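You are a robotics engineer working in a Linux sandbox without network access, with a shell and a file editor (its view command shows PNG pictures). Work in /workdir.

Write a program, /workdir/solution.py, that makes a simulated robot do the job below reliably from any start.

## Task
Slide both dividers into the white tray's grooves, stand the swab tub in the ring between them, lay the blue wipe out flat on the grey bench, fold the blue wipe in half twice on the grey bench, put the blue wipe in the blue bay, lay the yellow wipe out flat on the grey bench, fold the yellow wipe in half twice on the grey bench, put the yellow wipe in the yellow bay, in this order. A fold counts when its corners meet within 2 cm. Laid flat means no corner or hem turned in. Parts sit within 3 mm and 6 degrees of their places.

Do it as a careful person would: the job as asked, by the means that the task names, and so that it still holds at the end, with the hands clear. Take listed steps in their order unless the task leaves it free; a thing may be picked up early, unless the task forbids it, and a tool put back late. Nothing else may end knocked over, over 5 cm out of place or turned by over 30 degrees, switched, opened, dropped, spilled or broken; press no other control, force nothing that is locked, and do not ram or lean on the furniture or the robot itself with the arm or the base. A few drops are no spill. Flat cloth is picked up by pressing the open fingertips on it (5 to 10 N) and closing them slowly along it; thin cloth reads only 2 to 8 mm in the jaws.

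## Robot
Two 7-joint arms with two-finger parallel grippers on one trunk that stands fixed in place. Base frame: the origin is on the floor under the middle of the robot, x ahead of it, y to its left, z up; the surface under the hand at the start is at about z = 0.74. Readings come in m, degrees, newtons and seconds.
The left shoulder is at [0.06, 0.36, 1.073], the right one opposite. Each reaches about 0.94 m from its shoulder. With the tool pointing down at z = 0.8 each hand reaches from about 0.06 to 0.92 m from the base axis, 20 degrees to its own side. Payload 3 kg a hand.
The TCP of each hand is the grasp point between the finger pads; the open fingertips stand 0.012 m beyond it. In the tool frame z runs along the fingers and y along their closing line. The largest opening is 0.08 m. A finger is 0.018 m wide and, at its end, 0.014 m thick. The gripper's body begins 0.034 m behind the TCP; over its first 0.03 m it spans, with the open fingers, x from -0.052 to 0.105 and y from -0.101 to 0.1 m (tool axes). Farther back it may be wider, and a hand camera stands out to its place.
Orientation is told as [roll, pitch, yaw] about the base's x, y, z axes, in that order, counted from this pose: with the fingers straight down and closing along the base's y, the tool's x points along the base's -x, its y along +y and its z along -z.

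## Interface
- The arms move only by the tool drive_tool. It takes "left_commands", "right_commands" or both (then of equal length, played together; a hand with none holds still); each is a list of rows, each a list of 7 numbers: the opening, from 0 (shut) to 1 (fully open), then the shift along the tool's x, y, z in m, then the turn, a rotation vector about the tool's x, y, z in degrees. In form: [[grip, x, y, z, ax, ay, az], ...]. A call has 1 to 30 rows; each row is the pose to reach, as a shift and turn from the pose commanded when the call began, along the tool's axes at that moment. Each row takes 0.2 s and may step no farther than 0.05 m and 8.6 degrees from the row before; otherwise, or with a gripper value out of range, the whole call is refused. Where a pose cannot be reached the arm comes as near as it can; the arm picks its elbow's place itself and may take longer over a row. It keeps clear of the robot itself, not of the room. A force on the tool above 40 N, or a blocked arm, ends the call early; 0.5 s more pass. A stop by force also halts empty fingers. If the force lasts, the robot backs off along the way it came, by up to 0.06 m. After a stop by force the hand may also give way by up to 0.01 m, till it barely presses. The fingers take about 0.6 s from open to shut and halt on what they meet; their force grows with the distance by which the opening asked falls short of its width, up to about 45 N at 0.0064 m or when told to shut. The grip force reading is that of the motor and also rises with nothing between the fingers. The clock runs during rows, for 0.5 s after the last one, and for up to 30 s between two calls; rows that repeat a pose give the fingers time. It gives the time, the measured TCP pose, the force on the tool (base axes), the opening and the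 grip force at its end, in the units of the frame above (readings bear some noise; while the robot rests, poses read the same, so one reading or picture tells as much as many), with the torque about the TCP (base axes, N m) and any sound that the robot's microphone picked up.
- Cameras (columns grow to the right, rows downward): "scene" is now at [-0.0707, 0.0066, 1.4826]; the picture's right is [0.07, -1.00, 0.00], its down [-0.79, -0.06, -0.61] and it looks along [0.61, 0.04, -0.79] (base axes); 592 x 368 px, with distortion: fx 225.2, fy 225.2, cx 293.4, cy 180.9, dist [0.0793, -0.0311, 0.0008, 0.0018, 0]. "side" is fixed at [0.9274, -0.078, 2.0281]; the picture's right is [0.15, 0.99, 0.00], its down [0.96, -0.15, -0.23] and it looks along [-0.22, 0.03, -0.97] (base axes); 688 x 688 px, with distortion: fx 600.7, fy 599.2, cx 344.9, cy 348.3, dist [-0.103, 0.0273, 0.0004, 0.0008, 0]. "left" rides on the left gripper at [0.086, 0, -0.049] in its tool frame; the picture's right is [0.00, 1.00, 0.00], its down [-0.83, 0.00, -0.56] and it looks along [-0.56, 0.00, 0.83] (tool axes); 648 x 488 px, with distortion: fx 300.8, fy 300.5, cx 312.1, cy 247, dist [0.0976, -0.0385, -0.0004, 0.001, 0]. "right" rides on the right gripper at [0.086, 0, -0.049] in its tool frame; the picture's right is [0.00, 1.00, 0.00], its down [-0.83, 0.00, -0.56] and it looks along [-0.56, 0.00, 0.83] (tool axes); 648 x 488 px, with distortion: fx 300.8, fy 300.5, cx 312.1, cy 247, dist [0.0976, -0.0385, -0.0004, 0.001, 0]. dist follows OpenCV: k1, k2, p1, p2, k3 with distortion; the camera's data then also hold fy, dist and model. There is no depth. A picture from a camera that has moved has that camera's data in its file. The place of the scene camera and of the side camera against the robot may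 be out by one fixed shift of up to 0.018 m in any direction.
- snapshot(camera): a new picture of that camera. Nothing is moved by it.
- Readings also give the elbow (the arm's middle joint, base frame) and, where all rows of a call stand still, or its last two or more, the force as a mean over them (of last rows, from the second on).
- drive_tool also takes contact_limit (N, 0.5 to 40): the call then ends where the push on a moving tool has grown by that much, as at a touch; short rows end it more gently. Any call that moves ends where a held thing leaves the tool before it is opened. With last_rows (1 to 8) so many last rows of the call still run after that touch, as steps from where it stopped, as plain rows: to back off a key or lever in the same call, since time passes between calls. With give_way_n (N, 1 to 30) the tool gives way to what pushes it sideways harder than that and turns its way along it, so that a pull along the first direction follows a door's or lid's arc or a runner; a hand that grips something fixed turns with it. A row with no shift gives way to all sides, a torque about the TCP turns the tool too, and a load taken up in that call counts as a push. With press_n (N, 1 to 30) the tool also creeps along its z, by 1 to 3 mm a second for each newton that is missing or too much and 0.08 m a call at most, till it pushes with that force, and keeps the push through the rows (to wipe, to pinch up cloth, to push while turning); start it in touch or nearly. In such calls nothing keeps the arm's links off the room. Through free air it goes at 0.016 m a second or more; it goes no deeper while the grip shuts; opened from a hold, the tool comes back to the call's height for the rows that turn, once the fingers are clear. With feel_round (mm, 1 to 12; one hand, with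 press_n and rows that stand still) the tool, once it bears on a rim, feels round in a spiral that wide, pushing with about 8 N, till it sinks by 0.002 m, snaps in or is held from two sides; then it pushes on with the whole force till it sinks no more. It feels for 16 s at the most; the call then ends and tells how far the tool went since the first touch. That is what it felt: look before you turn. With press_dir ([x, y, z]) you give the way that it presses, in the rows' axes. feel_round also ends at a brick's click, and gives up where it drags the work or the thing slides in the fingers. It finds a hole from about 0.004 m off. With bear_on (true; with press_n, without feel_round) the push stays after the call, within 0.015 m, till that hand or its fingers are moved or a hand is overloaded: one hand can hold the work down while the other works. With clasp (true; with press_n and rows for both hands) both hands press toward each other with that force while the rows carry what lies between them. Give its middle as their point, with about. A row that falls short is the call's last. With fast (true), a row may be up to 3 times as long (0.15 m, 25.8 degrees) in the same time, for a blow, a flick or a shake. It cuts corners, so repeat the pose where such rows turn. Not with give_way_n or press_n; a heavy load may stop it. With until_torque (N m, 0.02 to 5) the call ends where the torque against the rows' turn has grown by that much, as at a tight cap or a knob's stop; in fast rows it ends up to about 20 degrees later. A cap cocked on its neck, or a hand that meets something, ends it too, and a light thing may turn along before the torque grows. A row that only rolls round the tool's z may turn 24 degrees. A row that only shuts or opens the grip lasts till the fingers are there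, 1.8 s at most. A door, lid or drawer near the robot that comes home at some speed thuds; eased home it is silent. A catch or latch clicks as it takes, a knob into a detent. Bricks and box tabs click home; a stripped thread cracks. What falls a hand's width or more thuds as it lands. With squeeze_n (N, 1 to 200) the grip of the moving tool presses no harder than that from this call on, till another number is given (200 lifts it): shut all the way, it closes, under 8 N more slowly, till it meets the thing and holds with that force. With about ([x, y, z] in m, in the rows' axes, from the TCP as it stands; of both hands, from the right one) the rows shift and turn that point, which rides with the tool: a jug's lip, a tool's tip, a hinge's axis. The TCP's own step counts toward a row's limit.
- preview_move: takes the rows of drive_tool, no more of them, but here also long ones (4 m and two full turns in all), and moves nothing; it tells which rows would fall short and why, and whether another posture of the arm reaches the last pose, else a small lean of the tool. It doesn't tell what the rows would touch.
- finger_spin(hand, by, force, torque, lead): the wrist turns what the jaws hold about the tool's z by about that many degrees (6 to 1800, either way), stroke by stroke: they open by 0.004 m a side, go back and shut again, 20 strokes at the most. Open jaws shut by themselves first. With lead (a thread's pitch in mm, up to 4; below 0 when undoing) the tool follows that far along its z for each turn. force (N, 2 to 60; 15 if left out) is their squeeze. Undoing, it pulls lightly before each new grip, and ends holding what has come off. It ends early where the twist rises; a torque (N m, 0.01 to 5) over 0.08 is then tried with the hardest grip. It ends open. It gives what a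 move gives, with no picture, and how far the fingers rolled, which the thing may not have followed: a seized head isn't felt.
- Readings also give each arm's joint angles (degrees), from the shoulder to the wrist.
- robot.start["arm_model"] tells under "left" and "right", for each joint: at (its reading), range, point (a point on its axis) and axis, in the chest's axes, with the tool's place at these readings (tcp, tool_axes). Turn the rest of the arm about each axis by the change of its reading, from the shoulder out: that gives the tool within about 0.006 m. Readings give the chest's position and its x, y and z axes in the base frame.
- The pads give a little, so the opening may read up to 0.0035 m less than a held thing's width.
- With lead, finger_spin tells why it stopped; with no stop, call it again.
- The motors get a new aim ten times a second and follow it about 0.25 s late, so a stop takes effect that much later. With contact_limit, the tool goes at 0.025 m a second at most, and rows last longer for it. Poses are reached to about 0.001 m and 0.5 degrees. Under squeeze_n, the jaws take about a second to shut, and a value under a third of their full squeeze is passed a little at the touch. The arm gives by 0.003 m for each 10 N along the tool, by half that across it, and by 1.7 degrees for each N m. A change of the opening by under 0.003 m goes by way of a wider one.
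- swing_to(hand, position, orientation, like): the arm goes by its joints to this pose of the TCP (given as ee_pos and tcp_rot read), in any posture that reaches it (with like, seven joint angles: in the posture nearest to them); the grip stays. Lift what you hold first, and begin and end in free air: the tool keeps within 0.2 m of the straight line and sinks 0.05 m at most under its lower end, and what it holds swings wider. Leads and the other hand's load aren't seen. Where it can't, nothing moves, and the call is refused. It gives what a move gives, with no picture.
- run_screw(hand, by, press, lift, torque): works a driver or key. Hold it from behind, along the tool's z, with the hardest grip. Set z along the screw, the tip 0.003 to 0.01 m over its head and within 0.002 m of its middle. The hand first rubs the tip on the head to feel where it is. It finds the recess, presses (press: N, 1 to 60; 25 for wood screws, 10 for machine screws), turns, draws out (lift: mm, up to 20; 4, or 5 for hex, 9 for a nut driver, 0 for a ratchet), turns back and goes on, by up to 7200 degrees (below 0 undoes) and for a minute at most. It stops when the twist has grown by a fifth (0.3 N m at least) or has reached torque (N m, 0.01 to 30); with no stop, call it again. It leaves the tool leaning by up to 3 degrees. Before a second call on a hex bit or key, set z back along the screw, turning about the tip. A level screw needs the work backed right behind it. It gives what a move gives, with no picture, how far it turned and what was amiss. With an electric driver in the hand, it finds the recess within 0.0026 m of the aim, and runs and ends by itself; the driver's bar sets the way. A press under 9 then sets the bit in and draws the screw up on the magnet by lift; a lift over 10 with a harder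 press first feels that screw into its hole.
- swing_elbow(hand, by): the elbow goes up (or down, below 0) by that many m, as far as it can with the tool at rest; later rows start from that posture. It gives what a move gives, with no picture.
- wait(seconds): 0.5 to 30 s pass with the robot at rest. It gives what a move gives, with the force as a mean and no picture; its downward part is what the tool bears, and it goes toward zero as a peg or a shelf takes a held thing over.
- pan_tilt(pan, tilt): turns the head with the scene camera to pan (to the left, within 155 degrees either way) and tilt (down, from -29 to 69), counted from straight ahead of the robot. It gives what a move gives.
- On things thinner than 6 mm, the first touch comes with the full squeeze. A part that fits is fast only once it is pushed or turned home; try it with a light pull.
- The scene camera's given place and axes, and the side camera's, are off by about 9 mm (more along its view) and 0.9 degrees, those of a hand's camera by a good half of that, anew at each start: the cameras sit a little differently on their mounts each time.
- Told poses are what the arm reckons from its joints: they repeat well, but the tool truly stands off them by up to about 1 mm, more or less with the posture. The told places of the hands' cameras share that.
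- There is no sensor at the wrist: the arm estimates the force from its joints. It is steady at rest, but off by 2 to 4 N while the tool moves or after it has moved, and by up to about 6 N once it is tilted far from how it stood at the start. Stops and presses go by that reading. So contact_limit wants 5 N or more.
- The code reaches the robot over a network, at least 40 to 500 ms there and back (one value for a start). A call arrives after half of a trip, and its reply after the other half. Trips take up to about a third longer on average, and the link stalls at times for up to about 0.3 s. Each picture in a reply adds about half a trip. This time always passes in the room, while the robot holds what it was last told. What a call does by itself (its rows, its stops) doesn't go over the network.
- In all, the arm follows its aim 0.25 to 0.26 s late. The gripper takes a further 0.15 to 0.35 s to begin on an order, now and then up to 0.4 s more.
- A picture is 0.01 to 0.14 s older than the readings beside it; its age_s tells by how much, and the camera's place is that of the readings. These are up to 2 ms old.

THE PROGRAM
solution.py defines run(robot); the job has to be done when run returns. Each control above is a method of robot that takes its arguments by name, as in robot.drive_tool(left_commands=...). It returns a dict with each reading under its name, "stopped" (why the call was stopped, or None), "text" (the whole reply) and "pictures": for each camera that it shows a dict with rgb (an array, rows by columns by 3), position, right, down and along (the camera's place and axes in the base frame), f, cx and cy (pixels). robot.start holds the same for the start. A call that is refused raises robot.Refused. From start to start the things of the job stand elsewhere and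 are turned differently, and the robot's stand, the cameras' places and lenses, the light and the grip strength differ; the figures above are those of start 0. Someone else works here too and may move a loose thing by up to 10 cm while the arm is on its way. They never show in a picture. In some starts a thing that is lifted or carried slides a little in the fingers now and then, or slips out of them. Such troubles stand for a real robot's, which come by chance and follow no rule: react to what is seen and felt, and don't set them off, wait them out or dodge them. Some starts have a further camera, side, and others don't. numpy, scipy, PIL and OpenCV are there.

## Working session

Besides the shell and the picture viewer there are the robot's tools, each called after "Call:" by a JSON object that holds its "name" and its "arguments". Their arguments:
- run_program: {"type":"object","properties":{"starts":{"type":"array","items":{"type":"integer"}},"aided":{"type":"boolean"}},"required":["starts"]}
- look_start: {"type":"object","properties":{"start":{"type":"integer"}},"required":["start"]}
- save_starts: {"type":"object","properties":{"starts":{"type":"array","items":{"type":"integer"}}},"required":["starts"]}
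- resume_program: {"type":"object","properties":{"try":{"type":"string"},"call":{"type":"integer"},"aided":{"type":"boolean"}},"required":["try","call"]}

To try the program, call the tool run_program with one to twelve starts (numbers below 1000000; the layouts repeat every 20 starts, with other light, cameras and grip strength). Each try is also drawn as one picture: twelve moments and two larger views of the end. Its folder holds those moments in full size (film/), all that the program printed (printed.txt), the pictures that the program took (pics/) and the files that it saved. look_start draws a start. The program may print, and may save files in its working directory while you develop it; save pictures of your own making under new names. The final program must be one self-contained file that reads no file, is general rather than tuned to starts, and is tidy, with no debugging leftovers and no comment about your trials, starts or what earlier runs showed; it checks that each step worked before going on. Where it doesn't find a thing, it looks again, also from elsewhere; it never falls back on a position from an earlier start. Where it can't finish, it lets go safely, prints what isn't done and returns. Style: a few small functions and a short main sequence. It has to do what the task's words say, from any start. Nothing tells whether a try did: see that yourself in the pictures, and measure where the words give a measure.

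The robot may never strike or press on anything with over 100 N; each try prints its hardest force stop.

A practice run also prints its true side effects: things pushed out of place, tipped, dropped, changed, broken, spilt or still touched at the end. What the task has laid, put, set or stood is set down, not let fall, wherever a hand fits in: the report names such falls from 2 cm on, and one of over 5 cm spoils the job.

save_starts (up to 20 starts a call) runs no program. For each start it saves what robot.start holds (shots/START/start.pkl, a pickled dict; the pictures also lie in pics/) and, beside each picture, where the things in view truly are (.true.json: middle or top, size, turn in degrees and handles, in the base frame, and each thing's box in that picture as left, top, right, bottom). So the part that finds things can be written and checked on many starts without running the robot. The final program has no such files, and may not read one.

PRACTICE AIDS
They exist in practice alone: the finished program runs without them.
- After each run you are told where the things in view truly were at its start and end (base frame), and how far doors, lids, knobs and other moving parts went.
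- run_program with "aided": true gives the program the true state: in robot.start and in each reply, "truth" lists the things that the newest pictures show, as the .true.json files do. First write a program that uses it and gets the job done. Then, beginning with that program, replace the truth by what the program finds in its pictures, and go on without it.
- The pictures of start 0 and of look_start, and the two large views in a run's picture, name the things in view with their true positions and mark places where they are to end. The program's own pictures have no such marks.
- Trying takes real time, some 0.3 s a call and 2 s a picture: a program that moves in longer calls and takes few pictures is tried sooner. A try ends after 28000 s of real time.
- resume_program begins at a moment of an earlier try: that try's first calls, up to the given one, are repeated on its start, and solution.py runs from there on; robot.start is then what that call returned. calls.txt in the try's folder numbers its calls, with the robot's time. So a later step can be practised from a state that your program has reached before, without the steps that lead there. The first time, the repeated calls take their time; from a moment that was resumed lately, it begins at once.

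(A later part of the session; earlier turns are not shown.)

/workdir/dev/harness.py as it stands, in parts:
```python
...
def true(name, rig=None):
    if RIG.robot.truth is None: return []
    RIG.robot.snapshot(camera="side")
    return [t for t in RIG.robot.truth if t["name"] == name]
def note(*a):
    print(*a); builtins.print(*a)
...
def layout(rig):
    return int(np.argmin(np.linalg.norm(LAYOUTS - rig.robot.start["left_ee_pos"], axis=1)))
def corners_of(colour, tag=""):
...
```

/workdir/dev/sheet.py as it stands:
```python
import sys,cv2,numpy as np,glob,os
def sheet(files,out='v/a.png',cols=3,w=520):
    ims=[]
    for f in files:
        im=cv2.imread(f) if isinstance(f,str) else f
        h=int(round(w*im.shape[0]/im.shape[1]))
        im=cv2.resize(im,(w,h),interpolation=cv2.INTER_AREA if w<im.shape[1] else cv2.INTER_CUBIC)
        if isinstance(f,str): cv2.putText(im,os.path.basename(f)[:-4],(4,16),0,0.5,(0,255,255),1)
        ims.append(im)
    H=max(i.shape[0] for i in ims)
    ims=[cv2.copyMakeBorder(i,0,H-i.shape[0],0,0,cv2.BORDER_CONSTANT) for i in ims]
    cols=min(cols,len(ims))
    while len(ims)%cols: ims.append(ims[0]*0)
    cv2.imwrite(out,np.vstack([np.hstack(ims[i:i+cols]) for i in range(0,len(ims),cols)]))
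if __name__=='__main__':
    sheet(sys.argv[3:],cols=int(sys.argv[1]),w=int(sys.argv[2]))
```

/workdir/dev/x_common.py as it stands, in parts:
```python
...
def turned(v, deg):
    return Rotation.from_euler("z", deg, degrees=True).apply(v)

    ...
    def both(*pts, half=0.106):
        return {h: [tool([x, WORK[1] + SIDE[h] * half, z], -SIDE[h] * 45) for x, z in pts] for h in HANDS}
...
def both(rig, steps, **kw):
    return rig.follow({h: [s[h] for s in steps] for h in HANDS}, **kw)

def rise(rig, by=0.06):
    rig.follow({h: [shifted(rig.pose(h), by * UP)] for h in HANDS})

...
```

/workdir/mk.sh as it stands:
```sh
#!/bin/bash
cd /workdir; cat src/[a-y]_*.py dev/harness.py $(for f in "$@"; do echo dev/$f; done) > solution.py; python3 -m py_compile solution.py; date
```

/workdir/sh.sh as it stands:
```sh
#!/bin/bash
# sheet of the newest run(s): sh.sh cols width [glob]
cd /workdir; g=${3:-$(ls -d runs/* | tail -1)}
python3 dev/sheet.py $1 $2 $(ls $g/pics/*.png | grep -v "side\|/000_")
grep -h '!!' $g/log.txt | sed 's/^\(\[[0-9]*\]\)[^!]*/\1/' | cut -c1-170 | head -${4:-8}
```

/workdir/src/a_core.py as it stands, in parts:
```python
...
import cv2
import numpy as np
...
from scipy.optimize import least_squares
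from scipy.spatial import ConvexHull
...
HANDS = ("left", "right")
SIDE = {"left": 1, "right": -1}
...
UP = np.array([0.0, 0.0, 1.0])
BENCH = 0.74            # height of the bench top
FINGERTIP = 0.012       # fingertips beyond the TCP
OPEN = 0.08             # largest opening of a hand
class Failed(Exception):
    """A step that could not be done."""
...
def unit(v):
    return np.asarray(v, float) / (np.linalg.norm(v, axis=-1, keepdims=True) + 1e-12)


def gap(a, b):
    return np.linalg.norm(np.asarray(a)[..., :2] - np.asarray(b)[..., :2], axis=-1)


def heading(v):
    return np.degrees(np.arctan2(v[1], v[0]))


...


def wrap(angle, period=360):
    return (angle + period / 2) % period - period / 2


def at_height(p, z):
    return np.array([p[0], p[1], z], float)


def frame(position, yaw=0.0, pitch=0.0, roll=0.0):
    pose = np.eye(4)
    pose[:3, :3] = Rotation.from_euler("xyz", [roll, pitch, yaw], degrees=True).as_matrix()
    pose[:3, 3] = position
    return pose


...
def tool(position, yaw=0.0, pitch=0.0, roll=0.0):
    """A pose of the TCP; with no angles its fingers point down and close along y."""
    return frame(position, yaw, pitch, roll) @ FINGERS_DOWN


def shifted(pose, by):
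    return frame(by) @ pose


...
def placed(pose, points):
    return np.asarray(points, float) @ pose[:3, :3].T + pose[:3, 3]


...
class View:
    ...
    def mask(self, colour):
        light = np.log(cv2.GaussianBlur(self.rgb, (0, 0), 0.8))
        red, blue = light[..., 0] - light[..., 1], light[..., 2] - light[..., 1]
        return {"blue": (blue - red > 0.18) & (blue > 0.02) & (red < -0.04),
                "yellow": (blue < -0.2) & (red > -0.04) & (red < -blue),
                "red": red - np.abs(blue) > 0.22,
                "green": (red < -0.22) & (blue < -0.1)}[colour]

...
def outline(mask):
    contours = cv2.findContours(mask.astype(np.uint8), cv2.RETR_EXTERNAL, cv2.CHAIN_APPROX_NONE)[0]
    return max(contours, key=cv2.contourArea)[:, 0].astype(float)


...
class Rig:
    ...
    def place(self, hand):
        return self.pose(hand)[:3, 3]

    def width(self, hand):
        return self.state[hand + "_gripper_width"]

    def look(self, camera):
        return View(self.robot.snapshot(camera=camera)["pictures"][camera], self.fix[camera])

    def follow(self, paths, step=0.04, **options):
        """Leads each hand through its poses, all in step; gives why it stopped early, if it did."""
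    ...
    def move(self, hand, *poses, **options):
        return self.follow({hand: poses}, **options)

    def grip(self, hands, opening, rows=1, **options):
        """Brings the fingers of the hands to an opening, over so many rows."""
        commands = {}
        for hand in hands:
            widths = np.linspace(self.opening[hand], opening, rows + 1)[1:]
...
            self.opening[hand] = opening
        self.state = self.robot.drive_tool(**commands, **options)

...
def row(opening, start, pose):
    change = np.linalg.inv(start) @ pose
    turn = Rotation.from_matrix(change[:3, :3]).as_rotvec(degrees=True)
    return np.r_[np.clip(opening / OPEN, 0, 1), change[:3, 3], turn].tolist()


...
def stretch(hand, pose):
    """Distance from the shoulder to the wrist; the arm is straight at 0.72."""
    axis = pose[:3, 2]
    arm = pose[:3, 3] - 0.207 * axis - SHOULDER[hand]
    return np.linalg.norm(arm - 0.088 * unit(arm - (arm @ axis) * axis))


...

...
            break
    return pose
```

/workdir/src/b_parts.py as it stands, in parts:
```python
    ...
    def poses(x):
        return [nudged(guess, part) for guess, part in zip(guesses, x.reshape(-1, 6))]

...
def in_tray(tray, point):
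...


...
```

```bash
cd /workdir && python3 - <<'E'
import re
s=open('src/a_core.py').read()
s=s.replace('''import numpy as np
from scipy.optimize''','''import numpy as np
from scipy.ndimage import gaussian_filter1d, minimum_filter1d
from scipy.optimize''')
s=s.replace('''            widths = np.linspace(self.opening[hand], opening, rows + 1)[1:]
            commands[hand + "_commands"] = [row(w, np.eye(4), np.eye(4)) for w in [*widths, opening]]
''','''            widths = np.linspace(self.opening[hand], opening, rows + 1)[1:]
            commands[hand + "_commands"] = [row(width, np.eye(4), np.eye(4)) for width in widths]
''')
s=s.replace('''def wrap(angle''','''def way(angle):
    return np.array([np.cos(np.radians(angle)), np.sin(np.radians(angle)), 0.0])


def wrap(angle''')
s=s.replace('''UP = np.array''','''SHOULDER = {hand: np.array([0.06, 0.36 * SIDE[hand], 1.073]) for hand in HANDS}
UP = np.array''')
s=s.replace("0.207 * axis - [0.06, 0.36 * SIDE[hand], 1.073]","0.207 * axis - SHOULDER[hand]")
s+='''

def overlook(hand, target, distance):
    """The steepest pose in reach that shows the target in the part of the picture that the fingers leave free."""
    for pitch in range(20, -35, -5):
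        pose = tool(target, heading(target - SHOULDER[hand]), pitch)
        pose = pose @ frame(-np.array([0.086, 0, -0.049]) - distance * np.array([-0.375, 0, 0.927]))
        if stretch(hand, pose) < 0.68:
            break
    return pose
'''
open('src/a_core.py','w').write(s)
E
cat > src/c_see.py <<'E'


# ---------------------------------------------------------------- seeing a wipe

WIPE = 0.245        # side of a wipe
CELL = 0.001        # grain of the map of the bench


class Shape:
    """The silhouette of a wipe on the bench, around a place, as far as the views show it."""

    def __init__(self, views, colour, around, hidden=None, z=BENCH + 0.003, reach=0.26):
        self.origin = at_height(np.asarray(around) - reach, z)
        cells = self.points(np.moveaxis(np.indices([int(2 * reach / CELL)] * 2)[::-1], 0, -1))
        cover, self.seen = np.ones(cells.shape[:2], np.float32), np.zeros(cells.shape[:2], bool)
        for view in views:
            pixels = np.float32(view.pixels(cells))
            free = ((pixels > 2) & (pixels < np.array(view.rgb.shape[1::-1]) * [1, 0.65] - 3)).all(2)
            coloured = cv2.remap(np.float32(view.mask(colour)), pixels, None, cv2.INTER_LINEAR)
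            cover[free] = np.minimum(cover, coloured)[free]
            self.seen |= free
        if hidden:
            self.seen &= ~hidden(cells)
        _, labels, stats, _ = cv2.connectedComponentsWithStats(np.uint8(cover * self.seen > 0.5))
        sizes = np.r_[0, stats[1:, cv2.CC_STAT_AREA]]
        if sizes.max() < 300:
            raise Failed(f"the {colour} wipe is not where it was")
        rim = outline(labels == sizes.argmax())
        self.mask = cv2.fillPoly(np.zeros(labels.shape, np.uint8), [np.int32(rim)], 1)
        self.share = self.mask.sum() * (CELL / WIPE) ** 2
        self.middle = self.points(np.argwhere(self.mask).mean(0)[::-1])
        rim = gaussian_filter1d(rim[::-1], 1.2, axis=0, mode="wrap")
        run = np.r_[0, np.cumsum(gap(rim, np.roll(rim, -1, 0)))]
        rim = np.transpose([np.interp(np.arange(run[-1]), run, np.r_[c, c[0]]) for c in rim.T])
        inner = cv2.erode(np.uint8(self.seen), np.ones((7, 7)), borderValue=0)
        self.real = inner[tuple(np.int32(rim.round()).T[::-1])] > 0
        self.rim = self.points(rim)

    def points(self, cells):
        return self.origin + CELL * np.insert(np.asarray(cells, float), 2, 0, axis=-1)

    def core(self):
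        """The place deepest within the silhouette."""
        depth = cv2.GaussianBlur(cv2.distanceTransform(self.mask, cv2.DIST_L2, 5), (0, 0), 8)
        return self.points(np.unravel_index(depth.argmax(), depth.shape)[::-1])

    def corners(self):
        """The points of the outline, anticlockwise, each with how unlike a corner of the hem it is."""
        ahead, behind = (unit(np.roll(self.rim, by, 0) - self.rim) for by in (-10, 10))
        angles = (heading(behind.T) - heading(ahead.T)) % 360
        found = []
        for k in np.flatnonzero((angles < 135) & (angles == minimum_filter1d(angles, 25, mode="wrap"))):
            if not self.real.take(range(k - 8, k + 9), mode="wrap").all():
                continue
            sides = [self.rim.take(k + sign * np.arange(4, 28), axis=0, mode="wrap") for sign in (1, -1)]
            ways = [unit(side[-6:].mean(0) - side[:6].mean(0)) for side in sides]
            bows = [np.ptp((np.r_[side, [self.rim[k]]]) @ np.cross(UP, w)) for side, w in zip(sides, ways)]
            angle = (heading(ways[1]) - heading(ways[0])) % 360
            flaw = abs(angle - 85) / 15 + abs(angles[k] - 90) / 15 + sum(bows) / 0.002
            found.append(Corner(self.rim[k], way(heading(ways[0]) + angle / 2), flaw, k * CELL))
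        return found


Corner = namedtuple("Corner", "tip inward flaw along")
E
sed -i 's/^from itertools import combinations, product/from collections import namedtuple\nfrom itertools import combinations, permutations, product/' src/a_core.py
python3 - <<'E'
s=open('/workdir/src/b_parts.py').read()
s=s.replace("return (np.abs(placed(np.linalg.inv(tray), point)[:2]) < (0.09, 0.195)).all()","return (np.abs(placed(np.linalg.inv(tray), point)[..., :2]) < (0.09, 0.195)).all(-1)")
open('/workdir/src/b_parts.py','w').write(s)
E
cat > dev/x_slide.py <<'E'

TOUCH = BENCH + FINGERTIP + 0.002
WORK = np.array([0.435, 0.03, BENCH])
def press(rig, poses, depth=0.002):
    rig.follow({h: [shifted(p, UP * (0.80 - p[2, 3])), shifted(p, UP * (0.772 - p[2, 3]))] for h, p in poses.items()})
    rig.follow({h: [shifted(p, UP * (TOUCH - 0.001 - p[2, 3]))] for h, p in poses.items()}, step=0.005)
    rig.follow({h: [shifted(rig.pose(h), UP * (rig.place(h)[2] - (TOUCH - 0.001) - depth))] for h in poses})

def slide(rig, hand, grab, to, turn, variant):
    start = (heading(grab - SHOULDER[hand]) + heading(to - SHOULDER[hand]) - turn) / 2
    rig.opening[hand] = 0.06 if variant < 2 else 0.08
    press(rig, {hand: tool(grab, start)})
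    s = [rig.state[hand + "_force"][2], rig.place(hand)[2]]
    z = rig.place(hand)[2]
    if variant == 1:
        rig.grip([hand], 0.0, 3)
        s.append(rig.width(hand))
        rig.move(hand, tool(at_height(grab, z + 0.008), start), tool(at_height(to, z + 0.008), start), tool(at_height(to, z + 0.008), start + turn), tool(at_height(to, z), start + turn), step=0.025)
        rig.grip([hand], 0.07, 3)
    else:
        rig.move(hand, tool(at_height(to, z), start), tool(at_height(to, z), start + turn), step=0.025)
    note("slide", variant, round(turn), np.round(s + [rig.state[hand + "_force"][2]], 4))
    rig.move(hand, shifted(rig.pose(hand), 0.06 * UP))

def topview(rig, hand, target, d=0.36):
    rig.opening[hand] = OPEN
    rig.move(hand, overlook(hand, at_height(target, BENCH), d))
    return rig.look(hand)

def experiment(rig):
    k = layout(rig)
    colour = "yellow" if k in (4, 7, 9, 11) else "blue"
    variant = k % 2
    t = true(colour + " wipe")[0]; C, m = np.array(t["own_corners"]), np.array(t["centre"])
    topview(rig, "left", true("yellow wipe" if colour == "blue" else "blue wipe")[0]["centre"], 0.3)
    shape = Shape([topview(rig, "left", m, 0.3)], colour, m)
    for n, (i, j) in enumerate(((2, 3), (0, 1))):
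        C = np.array(true(colour + " wipe")[0]["own_corners"])
        turn = wrap(90 - heading(C[i] - C[j]))
        grab = shape.core()
        to = [0.36 - 0.04 * n, 0.03, 0] + turned(grab - (C[i] + C[j]) / 2, turn)
        slide(rig, "left", grab, to, turn, variant if n == 0 else 2)
        topview(rig, "left", to, 0.3 + 0.08 * n)
        t = true(colour + " wipe")[0]; C, m = np.array(t["own_corners"]), np.array(t["centre"])
        note("pair", round(heading(C[i] - C[j])), round(gap(C[i], C[j]), 3), ((C[i] + C[j]) / 2).round(3), t["lies_open"])
        P = {}
        for h, c, o in (("left", i, j), ("right", j, i)):
            d = unit(at_height(m - C[c], 0))
            back = heading(C[o] - C[c])
            P[h] = tool(C[c] + 0.022 * d, back + np.clip(wrap(heading(d) - back), *(np.array([-1, 1]) * np.interp(gap(C[i], C[j]), [0.14, 0.24], [0, 45]))))
        rig.opening = {h: 0.04 for h in HANDS}
        rig.move("left", shifted(P["left"], 0.1 * UP))
        rig.move("right", shifted(P["right"], 0.12 * UP))
        press(rig, P)
        rig.grip(HANDS, 0, 3)
        def at(x, z, half=0.101):
            return {h: tool([x, 0.03 + SIDE[h] * half, z], -45 * SIDE[h]) for h in HANDS}
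        both(rig, [at(0.6, 1.01)])
        f = rig.state["right_force"][1] - rig.state["left_force"][1]
        both(rig, [at(0.58, 0.97), at(0.45, 0.82), at(0.38, 0.77), at(0.33, 0.757), at(0.33, 0.7525)], step=0.025)
        w = [rig.width(h) for h in HANDS]
        rig.grip(HANDS, 0.04, 2)
        both(rig, [at(0.31, 0.755, 0.123)], step=0.005)
        rise(rig, 0.04)
        rig.move("right", tool([0.42, -0.15, 0.83], 45), tool([0.55, -0.3, 0.92], 20))
        shape = Shape([topview(rig, "left", WORK, 0.38)], colour, WORK)
        corners_of(colour, "laid %s T%.0f share %.2f" % (w, f / 2, shape.share))
E
./mk.sh x_common.py x_slide.py
```

```text
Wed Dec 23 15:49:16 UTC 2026
```

Call:
{"name": "run_program", "arguments": {"starts": [0,1,2,3,4,5,7,9,14,16,17,18], "aided": true}}

```text
start 0: the program ran to its end; ended at 120 s after 55 calls; force stops 0; side effects: none; picture: runs/016_start0/film.png
truly, at the start (base frame, m): red divider middle [0.792, -0.352, 0.774], turned -83.0 degrees; red divider middle [0.836, -0.346, 0.774], turned -83.0 degrees; swab tub middle [0.794, -0.056, 0.785], turned -125.0 degrees; blue wipe middle [0.674, 0.419, 0.758], its own corners [[0.61, 0.477, 0.741], [0.615, 0.39, 0.741], [0.664, 0.314, 0.741], [0.759, 0.481, 0.745]], 32% lying open; grey bench top [0.62, 0.052, 0.74], turned -90.0 degrees; blue bay top [0.64, -0.187, 0.744], turned 180.0 degrees; yellow wipe middle [0.702, 0.123, 0.755], its own corners [[0.743, 0.062, 0.741], [0.78, 0.173, 0.764], [0.65, 0.233, 0.741], [0.632, 0.016, 0.745]], 43% lying open; yellow bay top [0.64, -0.409, 0.744], turned 180.0 degrees; white tray middle [0.64, -0.298, 0.762], turned 180.0 degrees; black slotted rest middle [0.814, -0.349, 0.75], turned -83.0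 degrees
truly, at the end (base frame, m): red divider middle [0.792, -0.352, 0.774], turned -83.0 degrees; red divider middle [0.836, -0.346, 0.774], turned -83.0 degrees; swab tub middle [0.794, -0.056, 0.785], turned -125.0 degrees; blue wipe middle [0.409, 0.01, 0.742], its own corners [[0.295, 0.142, 0.748], [0.282, -0.095, 0.745], [0.522, -0.121, 0.747], [0.535, 0.12, 0.742]], 97% lying open; grey bench top [0.62, 0.052, 0.74], turned -90.0 degrees; blue bay top [0.64, -0.187, 0.744], turned 180.0 degrees; yellow wipe middle [0.701, 0.123, 0.755], its own corners [[0.743, 0.062, 0.741], [0.78, 0.173, 0.764], [0.646, 0.233, 0.741], [0.632, 0.015, 0.745]], 44% lying open; yellow bay top [0.64, -0.409, 0.744], turned 180.0 degrees; white tray middle [0.64, -0.298, 0.762], turned 180.0 degrees; black slotted rest middle [0.814, -0.349, 0.75], turned -83.0 degrees
slide 0 -150 [ 5.5     0.7538 11.3   ]
pair 126 0.184 [ 0.316 -0.001  0.743] 0.48
laid [0.0022, 0.002] T0 share 0.96 d01,12,23,30,02,13 [243, 242, 245, 243, 348, 340] 0.97 0.748
slide 2 179 [4.     0.7537 3.8   ]
pair 77 0.233 [0.319 0.058 0.742] 0.94
laid [0.0024, 0.0031] T4 share 0.96 d01,12,23,30,02,13 [237, 241, 241, 241, 347, 332] 0.97 0.751
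real 223 elbows [0.3822, -0.349]

start 1: the program ran to its end; ended at 116 s after 57 calls; force stops 1, the hardest at 40 N; side effects: none; picture: runs/016_start1/film.png
truly, at the start (base frame, m): red divider middle [0.843, -0.231, 0.774], turned -113.0 degrees; red divider middle [0.883, -0.248, 0.774], turned -113.0 degrees; swab tub middle [0.779, -0.055, 0.785], turned -73.0 degrees; blue wipe middle [0.677, 0.401, 0.758], its own corners [[0.597, 0.415, 0.741], [0.633, 0.354, 0.741], [0.696, 0.306, 0.741], [0.733, 0.494, 0.746]], 33% lying open; grey bench top [0.62, 0.052, 0.74], turned -90.0 degrees; blue bay top [0.64, -0.187, 0.744], turned 180.0 degrees; yellow wipe middle [0.753, 0.086, 0.755], its own corners [[0.783, 0.037, 0.743], [0.818, 0.166, 0.741], [0.717, 0.175, 0.741], [0.715, -0.03, 0.746]], 39% lying open; yellow bay top [0.64, -0.409, 0.744], turned 180.0 degrees; white tray middle [0.64, -0.298, 0.762], turned 180.0 degrees; black slotted rest middle [0.863, -0.239, 0.75], turned -113.0 degrees
truly, at the end (base frame, m): red divider middle [0.843, -0.231, 0.774], turned -113.0 degrees; red divider middle [0.883, -0.248, 0.774], turned -113.0 degrees; swab tub middle [0.779, -0.055, 0.785], turned -73.0 degrees; blue wipe middle [0.377, -0.034, 0.746], its own corners [[0.298, 0.109, 0.747], [0.293, -0.097, 0.742], [0.401, -0.148, 0.752], [0.516, 0.033, 0.749]], 72% lying open; grey bench top [0.62, 0.052, 0.74], turned -90.0 degrees; blue bay top [0.64, -0.187, 0.744], turned 180.0 degrees; yellow wipe middle [0.753, 0.086, 0.755], its own corners [[0.783, 0.037, 0.743], [0.818, 0.166, 0.741], [0.717, 0.175, 0.741], [0.715, -0.03, 0.746]], 39% lying open; yellow bay top [0.64, -0.409, 0.744], turned 180.0 degrees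; white tray middle [0.64, -0.298, 0.762], turned 180.0 degrees; black slotted rest middle [0.863, -0.239, 0.75], turned -113.0 degrees
slide 1 -169 [8.     0.7538 0.0024 4.    ]
pair -161 0.1 [ 0.34  -0.07   0.741] 0.34
laid [0.0, 0.0] T2 share 0.36 d01,12,23,30,02,13 [137, 182, 76, 199, 240, 191] 0.37 0.795
slide 2 85 [8.8    0.7546 4.4   ]
pair 88 0.133 [0.324 0.032 0.742] 0.38
laid [0.0024, 0.0036] T7 share 0.71 d01,12,23,30,02,13 [206, 120, 214, 231, 277, 258] 0.72 0.767
real 328 elbows [0.377, -0.4181]

start 2: the program ran to its end; ended at 111 s after 55 calls; force stops 0; side effects: none; picture: runs/016_start2/film.png
truly, at the start (base frame, m): red divider middle [0.787, -0.265, 0.774], turned -75.0 degrees; red divider middle [0.83, -0.254, 0.774], turned -75.0 degrees; swab tub middle [0.857, -0.039, 0.785], turned -138.0 degrees; blue wipe middle [0.616, 0.391, 0.757], its own corners [[0.575, 0.424, 0.741], [0.547, 0.365, 0.759], [0.615, 0.264, 0.741], [0.724, 0.431, 0.746]], 37% lying open; grey bench top [0.62, 0.052, 0.74], turned -90.0 degrees; blue bay top [0.64, -0.187, 0.744], turned 180.0 degrees; yellow wipe middle [0.771, 0.077, 0.754], its own corners [[0.806, 0.043, 0.742], [0.837, 0.151, 0.751], [0.709, 0.172, 0.741], [0.714, -0.045, 0.744]], 46% lying open; yellow bay top [0.64, -0.409, 0.744], turned 180.0 degrees; white tray middle [0.64, -0.298, 0.762], turned 180.0 degrees; black slotted rest middle [0.809, -0.259, 0.75], turned -75.0 degrees
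truly, at the end (base frame, m): red divider middle [0.787, -0.265, 0.774], turned -75.0 degrees; red divider middle [0.83, -0.254, 0.774], turned -75.0 degrees; swab tub middle [0.857, -0.039, 0.785], turned -138.0 degrees; blue wipe middle [0.462, 0.117, 0.749], its own corners [[0.298, 0.167, 0.748], [0.426, 0.159, 0.741], [0.531, 0.002, 0.741], [0.485, 0.21, 0.746]], 40% lying open; grey bench top [0.62, 0.052, 0.74], turned -90.0 degrees; blue bay top [0.64, -0.187, 0.744], turned 180.0 degrees; yellow wipe middle [0.771, 0.077, 0.753], its own corners [[0.807, 0.043, 0.742], [0.837, 0.151, 0.751], [0.708, 0.174, 0.741], [0.714, -0.045, 0.744]], 46% lying open; yellow bay top [0.64, -0.409, 0.744], turned 180.0 degrees; white tray middle [0.64, -0.298, 0.762], turned 180.0 degrees; black slotted rest middle [0.809, -0.259, 0.75], turned -75.0 degrees
slide 0 -147 [6.8    0.7547 4.1   ]
pair 128 0.186 [ 0.329 -0.011  0.744] 0.43
laid [0.0023, 0.0021] T2 share 0.95 d01,12,23,30,02,13 [242, 239, 235, 241, 347, 330] 0.94 0.749
slide 2 180 [1.9   0.754 2.2  ]
pair 77 0.245 [0.332 0.06  0.742] 0.95
laid [0.0023, 0.0] T-0 share 0.38 d01,12,23,30,02,13 [128, 189, 213, 192, 286, 78] 0.4 0.771
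real 297 elbows [0.3721, -0.3471]

start 3: the program ran to its end; ended at 122 s after 57 calls; force stops 0; side effects: none; picture: runs/016_start3/film.png
truly, at the start (base frame, m): red divider middle [0.795, -0.312, 0.774], turned -95.0 degrees; red divider middle [0.838, -0.316, 0.774], turned -95.0 degrees; swab tub middle [0.788, -0.166, 0.785], turned 70.0 degrees; blue wipe middle [0.693, 0.393, 0.76], its own corners [[0.632, 0.452, 0.741], [0.615, 0.366, 0.741], [0.679, 0.309, 0.741], [0.775, 0.453, 0.745]], 32% lying open; grey bench top [0.62, 0.052, 0.74], turned -90.0 degrees; blue bay top [0.64, -0.187, 0.744], turned 180.0 degrees; yellow wipe middle [0.723, 0.1, 0.756], its own corners [[0.755, 0.064, 0.741], [0.803, 0.145, 0.779], [0.685, 0.211, 0.741], [0.63, 0.01, 0.743]], 42% lying open; yellow bay top [0.64, -0.409, 0.744], turned 180.0 degrees; white tray middle [0.64, -0.298, 0.762], turned 180.0 degrees; black slotted rest middle [0.817, -0.314, 0.75], turned -95.0 degrees
truly, at the end (base frame, m): red divider middle [0.795, -0.312, 0.774], turned -95.0 degrees; red divider middle [0.838, -0.316, 0.774], turned -95.0 degrees; swab tub middle [0.788, -0.166, 0.785], turned 70.0 degrees; blue wipe middle [0.398, -0.075, 0.75], its own corners [[0.426, 0.026, 0.741], [0.291, -0.099, 0.741], [0.472, -0.073, 0.741], [0.505, -0.009, 0.746]], 41% lying open; grey bench top [0.62, 0.052, 0.74], turned -90.0 degrees; blue bay top [0.64, -0.187, 0.744], turned 180.0 degrees; yellow wipe middle [0.723, 0.1, 0.756], its own corners [[0.755, 0.064, 0.741], [0.803, 0.145, 0.779], [0.685, 0.211, 0.741], [0.63, 0.01, 0.743]], 42% lying open; yellow bay top [0.64, -0.409, 0.744], turned 180.0 degrees; white tray middle [0.64, -0.298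, 0.762], turned 180.0 degrees; black slotted rest middle [0.817, -0.314, 0.75], turned -95.0 degrees
slide 1 -146 [4.     0.7538 0.0038 1.2   ]
pair 135 0.195 [0.324 0.014 0.744] 0.49
laid [0.0022, 0.0022] T1 share 0.58 d01,12,23,30,02,13 [190, 120, 214, 242, 75, 271] 0.55 0.761
slide 2 128 [6.    0.755 3.3  ]
pair 85 0.192 [0.318 0.034 0.742] 0.55
laid [0.0, 0.0026] T-1 share 0.44 d01,12,23,30,02,13 [184, 183, 72, 87, 109, 232] 0.41 0.77
real 268 elbows [0.376, -0.3538]

start 4: the program ran to its end; ended at 103 s after 54 calls; force stops 0; side effects: none; picture: runs/016_start4/film.png
truly, at the start (base frame, m): red divider middle [0.839, -0.273, 0.774], turned -86.0 degrees; red divider middle [0.883, -0.27, 0.774], turned -86.0 degrees; swab tub middle [0.773, -0.015, 0.785], turned -66.0 degrees; blue wipe middle [0.641, 0.398, 0.76], its own corners [[0.567, 0.417, 0.742], [0.586, 0.33, 0.741], [0.659, 0.294, 0.741], [0.713, 0.483, 0.745]], 36% lying open; grey bench top [0.62, 0.052, 0.74], turned -90.0 degrees; blue bay top [0.64, -0.187, 0.744], turned 180.0 degrees; yellow wipe middle [0.701, 0.117, 0.753], its own corners [[0.721, 0.088, 0.747], [0.755, 0.193, 0.742], [0.653, 0.213, 0.741], [0.648, -0.001, 0.743]], 42% lying open; yellow bay top [0.64, -0.409, 0.744], turned 180.0 degrees; white tray middle [0.64, -0.298, 0.762], turned 180.0 degrees; black slotted rest middle [0.861, -0.272, 0.75], turned -86.0 degrees
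truly, at the end (base frame, m): red divider middle [0.839, -0.273, 0.774], turned -86.0 degrees; red divider middle [0.883, -0.27, 0.774], turned -86.0 degrees; swab tub middle [0.773, -0.015, 0.785], turned -66.0 degrees; blue wipe middle [0.641, 0.398, 0.76], its own corners [[0.567, 0.417, 0.742], [0.586, 0.33, 0.741], [0.659, 0.294, 0.741], [0.713, 0.483, 0.745]], 36% lying open; grey bench top [0.62, 0.052, 0.74], turned -90.0 degrees; blue bay top [0.64, -0.187, 0.744], turned 180.0 degrees; yellow wipe middle [0.411, 0.016, 0.742], its own corners [[0.285, 0.137, 0.746], [0.294, -0.103, 0.744], [0.536, -0.106, 0.741], [0.529, 0.138, 0.746]], 98% lying open; yellow bay top [0.64, -0.409, 0.744], turned 180.0 degrees; white tray middle [0.64, -0.298, 0.762], turned 180.0 degrees; black slotted rest middle [0.861, -0.272, 0.75], turned -86.0 degrees
slide 0 1 [4.1    0.7546 1.8   ]
pair 110 0.227 [0.381 0.019 0.742] 0.57
laid [0.0027, 0.0029] T1 share 1.04 d01,12,23,30,02,13 [242, 241, 244, 243, 349, 337] 0.98 0.748
slide 2 178 [7.5    0.7532 4.7   ]
pair 85 0.24 [0.324 0.042 0.742] 0.97
laid [0.0025, 0.0021] T5 share 1.05 d01,12,23,30,02,13 [240, 242, 244, 244, 349, 337] 0.98 0.748
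real 296 elbows [0.371, -0.352]

start 5: the program ran to its end; ended at 122 s after 57 calls; force stops 0; side effects: none; picture: runs/016_start5/film.png
truly, at the start (base frame, m): red divider middle [0.778, -0.306, 0.774], turned -83.0 degrees; red divider middle [0.821, -0.3, 0.774], turned -83.0 degrees; swab tub middle [0.869, -0.039, 0.785], turned -48.0 degrees; blue wipe middle [0.634, 0.424, 0.758], its own corners [[0.59, 0.472, 0.741], [0.557, 0.397, 0.741], [0.609, 0.329, 0.741], [0.739, 0.453, 0.745]], 35% lying open; grey bench top [0.62, 0.052, 0.74], turned -90.0 degrees; blue bay top [0.64, -0.187, 0.744], turned 180.0 degrees; yellow wipe middle [0.716, 0.099, 0.755], its own corners [[0.749, 0.073, 0.745], [0.762, 0.186, 0.769], [0.677, 0.194, 0.741], [0.667, -0.021, 0.743]], 40% lying open; yellow bay top [0.64, -0.409, 0.744], turned 180.0 degrees; white tray middle [0.64, -0.298, 0.762], turned 180.0 degrees; black slotted rest middle [0.799, -0.303, 0.75], turned -83.0 degrees
truly, at the end (base frame, m): red divider middle [0.778, -0.306, 0.774], turned -83.0 degrees; red divider middle [0.821, -0.3, 0.774], turned -83.0 degrees; swab tub middle [0.869, -0.039, 0.785], turned -48.0 degrees; blue wipe middle [0.407, 0.036, 0.742], its own corners [[0.283, 0.15, 0.751], [0.289, -0.09, 0.741], [0.528, -0.086, 0.741], [0.525, 0.153, 0.747]], 96% lying open; grey bench top [0.62, 0.052, 0.74], turned -90.0 degrees; blue bay top [0.64, -0.187, 0.744], turned 180.0 degrees; yellow wipe middle [0.716, 0.099, 0.755], its own corners [[0.749, 0.073, 0.745], [0.762, 0.186, 0.769], [0.677, 0.194, 0.741], [0.667, -0.021, 0.743]], 40% lying open; yellow bay top [0.64, -0.409, 0.744], turned 180.0 degrees; white tray middle [0.64,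 -0.298, 0.762], turned 180.0 degrees; black slotted rest middle [0.799, -0.303, 0.75], turned -83.0 degrees
slide 1 -134 [ 5.3    0.757  0.003 -0.1  ]
pair 116 0.187 [0.371 0.015 0.743] 0.41
laid [0.0018, 0.0016] T0 share 0.98 d01,12,23,30,02,13 [243, 242, 237, 242, 348, 334] 0.97 0.753
slide 2 -180 [4.8    0.7538 6.3   ]
pair 97 0.231 [0.316 0.013 0.741] 0.95
laid [0.003, 0.0023] T3 share 0.98 d01,12,23,30,02,13 [240, 239, 239, 242, 340, 339] 0.96 0.753
real 242 elbows [0.3839, -0.3541]

start 7: the program ran to its end; ended at 127 s after 56 calls; force stops 1, the hardest at 40 N; side effects: none; picture: runs/016_start7/film.png
truly, at the start (base frame, m): red divider middle [0.805, -0.308, 0.774], turned -111.0 degrees; red divider middle [0.846, -0.324, 0.774], turned -111.0 degrees; swab tub middle [0.833, -0.005, 0.785], turned -55.0 degrees; blue wipe middle [0.664, 0.406, 0.757], its own corners [[0.613, 0.418, 0.741], [0.618, 0.336, 0.745], [0.721, 0.307, 0.744], [0.718, 0.497, 0.746]], 37% lying open; grey bench top [0.62, 0.052, 0.74], turned -90.0 degrees; blue bay top [0.64, -0.187, 0.744], turned 180.0 degrees; yellow wipe middle [0.735, 0.11, 0.755], its own corners [[0.754, 0.07, 0.741], [0.819, 0.146, 0.769], [0.664, 0.217, 0.741], [0.672, 0.008, 0.744]], 40% lying open; yellow bay top [0.64, -0.409, 0.744], turned 180.0 degrees; white tray middle [0.64, -0.298, 0.762], turned 180.0 degrees; black slotted rest middle [0.826, -0.316, 0.75], turned -111.0 degrees
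truly, at the end (base frame, m): red divider middle [0.805, -0.308, 0.774], turned -111.0 degrees; red divider middle [0.846, -0.324, 0.774], turned -111.0 degrees; swab tub middle [0.833, -0.005, 0.785], turned -55.0 degrees; blue wipe middle [0.664, 0.406, 0.757], its own corners [[0.613, 0.418, 0.741], [0.618, 0.336, 0.745], [0.721, 0.307, 0.744], [0.718, 0.497, 0.746]], 37% lying open; grey bench top [0.62, 0.052, 0.74], turned -90.0 degrees; blue bay top [0.64, -0.187, 0.744], turned 180.0 degrees; yellow wipe middle [0.459, 0.123, 0.749], its own corners [[0.302, 0.172, 0.743], [0.538, 0.155, 0.741], [0.46, 0.025, 0.741], [0.534, 0.196, 0.754]], 42% lying open; yellow bay top [0.64, -0.409, 0.744], turned 180.0 degrees; white tray middle [0.64, -0.298, 0.762], turned 180.0 degrees; black slotted rest middle [0.826, -0.316, 0.75], turned -111.0 degrees
slide 1 -2 [ 6.1     0.7555  0.0032 -0.9   ]
pair 87 0.23 [0.356 0.039 0.743] 0.61
laid [0.0025, 0.0014] T-1 share 0.97 d01,12,23,30,02,13 [241, 239, 230, 243, 349, 324] 0.95 0.755
slide 2 175 [6.5    0.7537 4.7   ]
pair 87 0.241 [0.32  0.034 0.744] 0.95
laid [0.0029, 0.0007] T-1 share 0.42 d01,12,23,30,02,13 [237, 152, 187, 233, 216, 43] 0.42 0.777
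real 334 elbows [0.3749, -0.353]

start 9: the program ran to its end; ended at 126 s after 56 calls; force stops 1, the hardest at 40 N; side effects: none; picture: runs/016_start9/film.png
truly, at the start (base frame, m): red divider middle [0.812, -0.229, 0.774], turned -108.0 degrees; red divider middle [0.854, -0.242, 0.774], turned -108.0 degrees; swab tub middle [0.752, -0.049, 0.785], turned 128.0 degrees; blue wipe middle [0.724, 0.392, 0.759], its own corners [[0.656, 0.408, 0.741], [0.681, 0.325, 0.741], [0.761, 0.298, 0.741], [0.769, 0.486, 0.745]], 33% lying open; grey bench top [0.62, 0.052, 0.74], turned -90.0 degrees; blue bay top [0.64, -0.187, 0.744], turned 180.0 degrees; yellow wipe middle [0.74, 0.113, 0.754], its own corners [[0.76, 0.07, 0.744], [0.802, 0.183, 0.76], [0.705, 0.212, 0.741], [0.695, 0.004, 0.747]], 38% lying open; yellow bay top [0.64, -0.409, 0.744], turned 180.0 degrees; white tray middle [0.64, -0.298, 0.762], turned 180.0 degrees; black slotted rest middle [0.833, -0.235, 0.75], turned -108.0 degrees
truly, at the end (base frame, m): red divider middle [0.812, -0.229, 0.774], turned -108.0 degrees; red divider middle [0.854, -0.242, 0.774], turned -108.0 degrees; swab tub middle [0.752, -0.049, 0.785], turned 128.0 degrees; blue wipe middle [0.724, 0.392, 0.759], its own corners [[0.656, 0.408, 0.741], [0.681, 0.325, 0.741], [0.761, 0.298, 0.741], [0.769, 0.486, 0.745]], 33% lying open; grey bench top [0.62, 0.052, 0.74], turned -90.0 degrees; blue bay top [0.64, -0.187, 0.744], turned 180.0 degrees; yellow wipe middle [0.414, 0.039, 0.742], its own corners [[0.287, 0.156, 0.746], [0.297, -0.087, 0.744], [0.538, -0.079, 0.746], [0.531, 0.163, 0.748]], 98% lying open; yellow bay top [0.64, -0.409, 0.744], turned 180.0 degrees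; white tray middle [0.64, -0.298, 0.762], turned 180.0 degrees; black slotted rest middle [0.833, -0.235, 0.75], turned -108.0 degrees
slide 1 3 [1.7    0.7554 0.0031 2.2   ]
pair 93 0.224 [0.353 0.022 0.744] 0.61
laid [0.0088, 0.002] T1 share 1.03 d01,12,23,30,02,13 [242, 242, 242, 242, 344, 341] 0.99 0.746
slide 2 -179 [4.1    0.7534 3.1   ]
pair 94 0.239 [0.32  0.02  0.743] 0.96
laid [0.0024, 0.0082] T0 share 1.03 d01,12,23,30,02,13 [243, 241, 242, 244, 344, 342] 0.98 0.748
real 230 elbows [0.368, -0.3499]

start 14: the program ran to its end; ended at 132 s after 60 calls; force stops 1, the hardest at 52 N; side effects: wipe blue is still touched; picture: runs/016_start14/film.png
truly, at the start (base frame, m): red divider middle [0.842, -0.238, 0.774], turned -85.0 degrees; red divider middle [0.886, -0.234, 0.774], turned -85.0 degrees; swab tub middle [0.733, -0.033, 0.785], turned 53.0 degrees; blue wipe middle [0.656, 0.395, 0.759], its own corners [[0.615, 0.438, 0.741], [0.584, 0.361, 0.741], [0.618, 0.308, 0.742], [0.752, 0.426, 0.746]], 33% lying open; grey bench top [0.62, 0.052, 0.74], turned -90.0 degrees; blue bay top [0.64, -0.187, 0.744], turned 180.0 degrees; yellow wipe middle [0.76, 0.086, 0.755], its own corners [[0.804, 0.049, 0.741], [0.815, 0.171, 0.746], [0.676, 0.15, 0.741], [0.748, -0.017, 0.755]], 38% lying open; yellow bay top [0.64, -0.409, 0.744], turned 180.0 degrees; white tray middle [0.64, -0.298, 0.762], turned 180.0 degrees; black slotted rest middle [0.864, -0.236, 0.75], turned -85.0 degrees
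truly, at the end (base frame, m): red divider middle [0.842, -0.238, 0.774], turned -85.0 degrees; red divider middle [0.886, -0.234, 0.774], turned -85.0 degrees; swab tub middle [0.733, -0.033, 0.785], turned 53.0 degrees; blue wipe middle [0.534, -0.261, 0.815], its own corners [[0.506, -0.301, 0.751], [0.596, -0.273, 0.814], [0.533, -0.236, 0.741], [0.46, -0.217, 0.747]], 20% lying open; grey bench top [0.62, 0.052, 0.74], turned -90.0 degrees; blue bay top [0.64, -0.187, 0.744], turned 180.0 degrees; yellow wipe middle [0.76, 0.086, 0.755], its own corners [[0.804, 0.049, 0.741], [0.815, 0.171, 0.746], [0.676, 0.15, 0.741], [0.748, -0.017, 0.755]], 38% lying open; yellow bay top [0.64, -0.409, 0.744], turned 180.0 degrees; white tray middle [0.64, -0.298, 0.762], turned 180.0 degrees; black slotted rest middle [0.864, -0.236, 0.75], turned -85.0 degrees
slide 0 -131 [4.5    0.7536 5.6   ]
pair 126 0.167 [0.33  0.    0.744] 0.33
laid [0.0018, 0.0024] T32 share 0.28 d01,12,23,30,02,13 [141, 97, 231, 44, 190, 184] 0.29 0.803
slide 2 -176 [2.     0.7546 5.6   ]
pair 106 0.143 [0.314 0.019 0.742] 0.33
laid [0.0027, 0.0] T13 share 0.02 d01,12,23,30,02,13 [114, 104, 76, 93, 70, 162] 0.2 0.907
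real 264 elbows [0.377, -0.3461]

start 16: the program ran to its end; ended at 109 s after 55 calls; force stops 0; side effects: none; picture: runs/016_start16/film.png
truly, at the start (base frame, m): red divider middle [0.796, -0.301, 0.774], turned -90.0 degrees; red divider middle [0.84, -0.301, 0.774], turned -90.0 degrees; swab tub middle [0.855, -0.048, 0.785], turned -7.0 degrees; blue wipe middle [0.686, 0.396, 0.759], its own corners [[0.643, 0.464, 0.741], [0.614, 0.391, 0.741], [0.625, 0.317, 0.741], [0.797, 0.415, 0.744]], 33% lying open; grey bench top [0.62, 0.052, 0.74], turned -90.0 degrees; blue bay top [0.64, -0.187, 0.744], turned 180.0 degrees; yellow wipe middle [0.732, 0.106, 0.754], its own corners [[0.76, 0.086, 0.741], [0.786, 0.18, 0.743], [0.654, 0.189, 0.741], [0.687, -0.017, 0.743]], 40% lying open; yellow bay top [0.64, -0.409, 0.744], turned 180.0 degrees; white tray middle [0.64, -0.298, 0.762], turned 180.0 degrees
truly, at the end (base frame, m): red divider middle [0.796, -0.301, 0.774], turned -90.0 degrees; red divider middle [0.84, -0.301, 0.774], turned -90.0 degrees; swab tub middle [0.855, -0.048, 0.785], turned -7.0 degrees; blue wipe middle [0.416, 0.02, 0.742], its own corners [[0.296, 0.146, 0.743], [0.293, -0.102, 0.742], [0.534, -0.102, 0.741], [0.54, 0.141, 0.743]], 100% lying open; grey bench top [0.62, 0.052, 0.74], turned -90.0 degrees; blue bay top [0.64, -0.187, 0.744], turned 180.0 degrees; yellow wipe middle [0.732, 0.106, 0.754], its own corners [[0.76, 0.086, 0.741], [0.786, 0.18, 0.743], [0.654, 0.189, 0.741], [0.687, -0.017, 0.743]], 40% lying open; yellow bay top [0.64, -0.409, 0.744], turned 180.0 degrees; white tray middle [0.64, -0.298, 0.762], turned 180.0 degrees; black slotted rest middle [0.818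, -0.301, 0.75], turned -90.0 degrees
slide 0 -120 [7.8    0.7544 4.1   ]
pair 103 0.203 [0.342 0.023 0.742] 0.41
laid [0.0019, 0.0021] T-2 share 0.97 d01,12,23,30,02,13 [242, 190, 241, 246, 306, 342] 0.93 0.755
slide 2 178 [7.7    0.7537 3.8   ]
pair 83 0.24 [0.319 0.042 0.742] 0.92
laid [0.0025, 0.0023] T-1 share 1.04 d01,12,23,30,02,13 [248, 241, 243, 244, 344, 346] 1.0 0.749
real 223 elbows [0.3779, -0.3511]

start 17: the program ran to its end; ended at 147 s after 57 calls; force stops 0; side effects: none; picture: runs/016_start17/film.png
truly, at the start (base frame, m): red divider middle [0.856, -0.325, 0.774], turned -53.0 degrees; red divider middle [0.891, -0.299, 0.774], turned -53.0 degrees; swab tub middle [0.793, -0.125, 0.785], turned 86.0 degrees; blue wipe middle [0.652, 0.39, 0.758], its own corners [[0.584, 0.457, 0.741], [0.569, 0.367, 0.741], [0.661, 0.302, 0.743], [0.733, 0.456, 0.745]], 33% lying open; grey bench top [0.62, 0.052, 0.74], turned -90.0 degrees; blue bay top [0.64, -0.187, 0.744], turned 180.0 degrees; yellow wipe middle [0.72, 0.12, 0.757], its own corners [[0.754, 0.069, 0.743], [0.795, 0.185, 0.758], [0.707, 0.203, 0.741], [0.666, 0.018, 0.744]], 37% lying open; yellow bay top [0.64, -0.409, 0.744], turned 180.0 degrees; white tray middle [0.64, -0.298, 0.762], turned 180.0 degrees; black slotted rest middle [0.873, -0.312, 0.75], turned -53.0 degrees
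truly, at the end (base frame, m): red divider middle [0.856, -0.325, 0.774], turned -53.0 degrees; red divider middle [0.891, -0.299, 0.774], turned -53.0 degrees; swab tub middle [0.793, -0.125, 0.785], turned 86.0 degrees; blue wipe middle [0.414, 0.014, 0.742], its own corners [[0.293, 0.139, 0.744], [0.294, -0.102, 0.744], [0.535, -0.11, 0.741], [0.535, 0.131, 0.744]], 99% lying open; grey bench top [0.62, 0.052, 0.74], turned -90.0 degrees; blue bay top [0.64, -0.187, 0.744], turned 180.0 degrees; yellow wipe middle [0.72, 0.12, 0.757], its own corners [[0.754, 0.069, 0.743], [0.795, 0.185, 0.758], [0.707, 0.203, 0.741], [0.666, 0.018, 0.744]], 37% lying open; yellow bay top [0.64, -0.409, 0.744], turned 180.0 degrees; white tray middle [0.64, -0.298, 0.762], turned 180.0 degrees; black slotted rest middle [0.873, -0.312, 0.75], turned -53.0 degrees
slide 1 -155 [4.2    0.7527 0.0032 1.1   ]
pair 137 0.208 [0.337 0.011 0.744] 0.54
laid [0.0015, 0.0022] T2 share 0.93 d01,12,23,30,02,13 [244, 237, 236, 242, 346, 332] 0.94 0.754
slide 2 -179 [3.    0.753 2.   ]
pair 99 0.244 [0.329 0.014 0.741] 0.92
laid [0.0022, 0.002] T-1 share 0.95 d01,12,23,30,02,13 [241, 241, 241, 242, 347, 335] 0.99 0.749
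real 376 elbows [0.3711, -0.3492]

start 18: the program ran to its end; ended at 113 s after 55 calls; force stops 0; side effects: none; picture: runs/016_start18/film.png
truly, at the start (base frame, m): red divider middle [0.795, -0.219, 0.774], turned -106.0 degrees; red divider middle [0.838, -0.232, 0.774], turned -106.0 degrees; swab tub middle [0.768, -0.033, 0.785], turned 166.0 degrees; blue wipe middle [0.593, 0.392, 0.759], its own corners [[0.52, 0.401, 0.741], [0.545, 0.333, 0.741], [0.597, 0.306, 0.741], [0.656, 0.477, 0.746]], 32% lying open; grey bench top [0.62, 0.052, 0.74], turned -90.0 degrees; blue bay top [0.64, -0.187, 0.744], turned 180.0 degrees; yellow wipe middle [0.724, 0.104, 0.756], its own corners [[0.761, 0.054, 0.742], [0.811, 0.145, 0.77], [0.66, 0.213, 0.741], [0.656, 0.001, 0.744]], 41% lying open; yellow bay top [0.64, -0.409, 0.744], turned 180.0 degrees; white tray middle [0.64, -0.298, 0.762], turned 180.0 degrees
truly, at the end (base frame, m): red divider middle [0.795, -0.219, 0.774], turned -106.0 degrees; red divider middle [0.838, -0.232, 0.774], turned -106.0 degrees; swab tub middle [0.768, -0.033, 0.785], turned 166.0 degrees; blue wipe middle [0.414, 0.014, 0.742], its own corners [[0.294, 0.138, 0.751], [0.291, -0.098, 0.744], [0.534, -0.11, 0.743], [0.537, 0.133, 0.744]], 97% lying open; grey bench top [0.62, 0.052, 0.74], turned -90.0 degrees; blue bay top [0.64, -0.187, 0.744], turned 180.0 degrees; yellow wipe middle [0.724, 0.104, 0.756], its own corners [[0.761, 0.054, 0.742], [0.811, 0.145, 0.77], [0.66, 0.213, 0.741], [0.656, 0.001, 0.744]], 41% lying open; yellow bay top [0.64, -0.409, 0.744], turned 180.0 degrees; white tray middle [0.64, -0.298, 0.762], turned 180.0 degrees; black slotted rest middle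 [0.816, -0.225, 0.75], turned -106.0 degrees
slide 0 -161 [7.4    0.7542 6.5   ]
pair 96 0.187 [0.354 0.026 0.744] 0.35
laid [0.0015, 0.0023] T0 share 0.95 d01,12,23,30,02,13 [242, 243, 243, 243, 345, 342] 0.98 0.748
slide 2 178 [1.8    0.7538 4.4   ]
pair 75 0.229 [0.313 0.057 0.742] 0.95
laid [0.003, 0.0027] T3 share 0.95 d01,12,23,30,02,13 [236, 243, 243, 243, 345, 337] 0.97 0.751
real 300 elbows [0.3709, -0.351]
```

```bash
cd /workdir && ./sh.sh 6 300 "runs/016*" 12
```

```text
[14]!! left hand out of reach, approached as far as the arm can: row 8 (row 8: the arm would meet the other arm; short by 0.007 m and 2.0 degrees)
[16]!! left hand out of reach, approached as far as the arm can: row 9 (row 9: the arm would meet the other arm; short by 0.01 m and 4.0 degrees)
[20]!! the right forearm leant on something, up to 24 N  !! stopped in row 1 (right hand): the arm was blocked (forearm on something outside); the commanded pose is now t
[21]!! the right forearm leant on something, up to 25 N  !! stopped in row 1 (right hand): the arm was blocked (forearm on something outside); the commanded pose is now t
[22]!! the right forearm leant on something, up to 21 N  !! stopped in row 1 (right hand): the arm was blocked (forearm on something outside); the commanded pose is now t
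[23]!! the right forearm leant on something, up to 44 N  !! stopped in row 2 (right hand): the arm was blocked (forearm on something outside); the commanded pose is now t
[26]!! stopped in row 18 (left hand): the force on the tool passed its limit at 40 N (the readings are from after the stop); the commanded pose is now the me
[24]!! stopped in row 3 (right hand): the force on the tool passed its limit at 52 N (the readings are from after the stop); the commanded pose is now the me
[51]!! stopped in row 6 (right hand): the held thing left the tool; the commanded pose is now the measured one
[14]!! left hand out of reach, approached as far as the arm can: row 7 (row 7: the arm would meet the other arm; short by 0.009 m and 2.0 degrees)
[49]!! stopped in row 10 (left hand): the held thing left the tool; the commanded pose is now the measured one
[23]!! stopped in row 3 (left hand): the force on the tool passed its limit at 40 N (the readings are from after the stop); the commanded pose is now the mea
```

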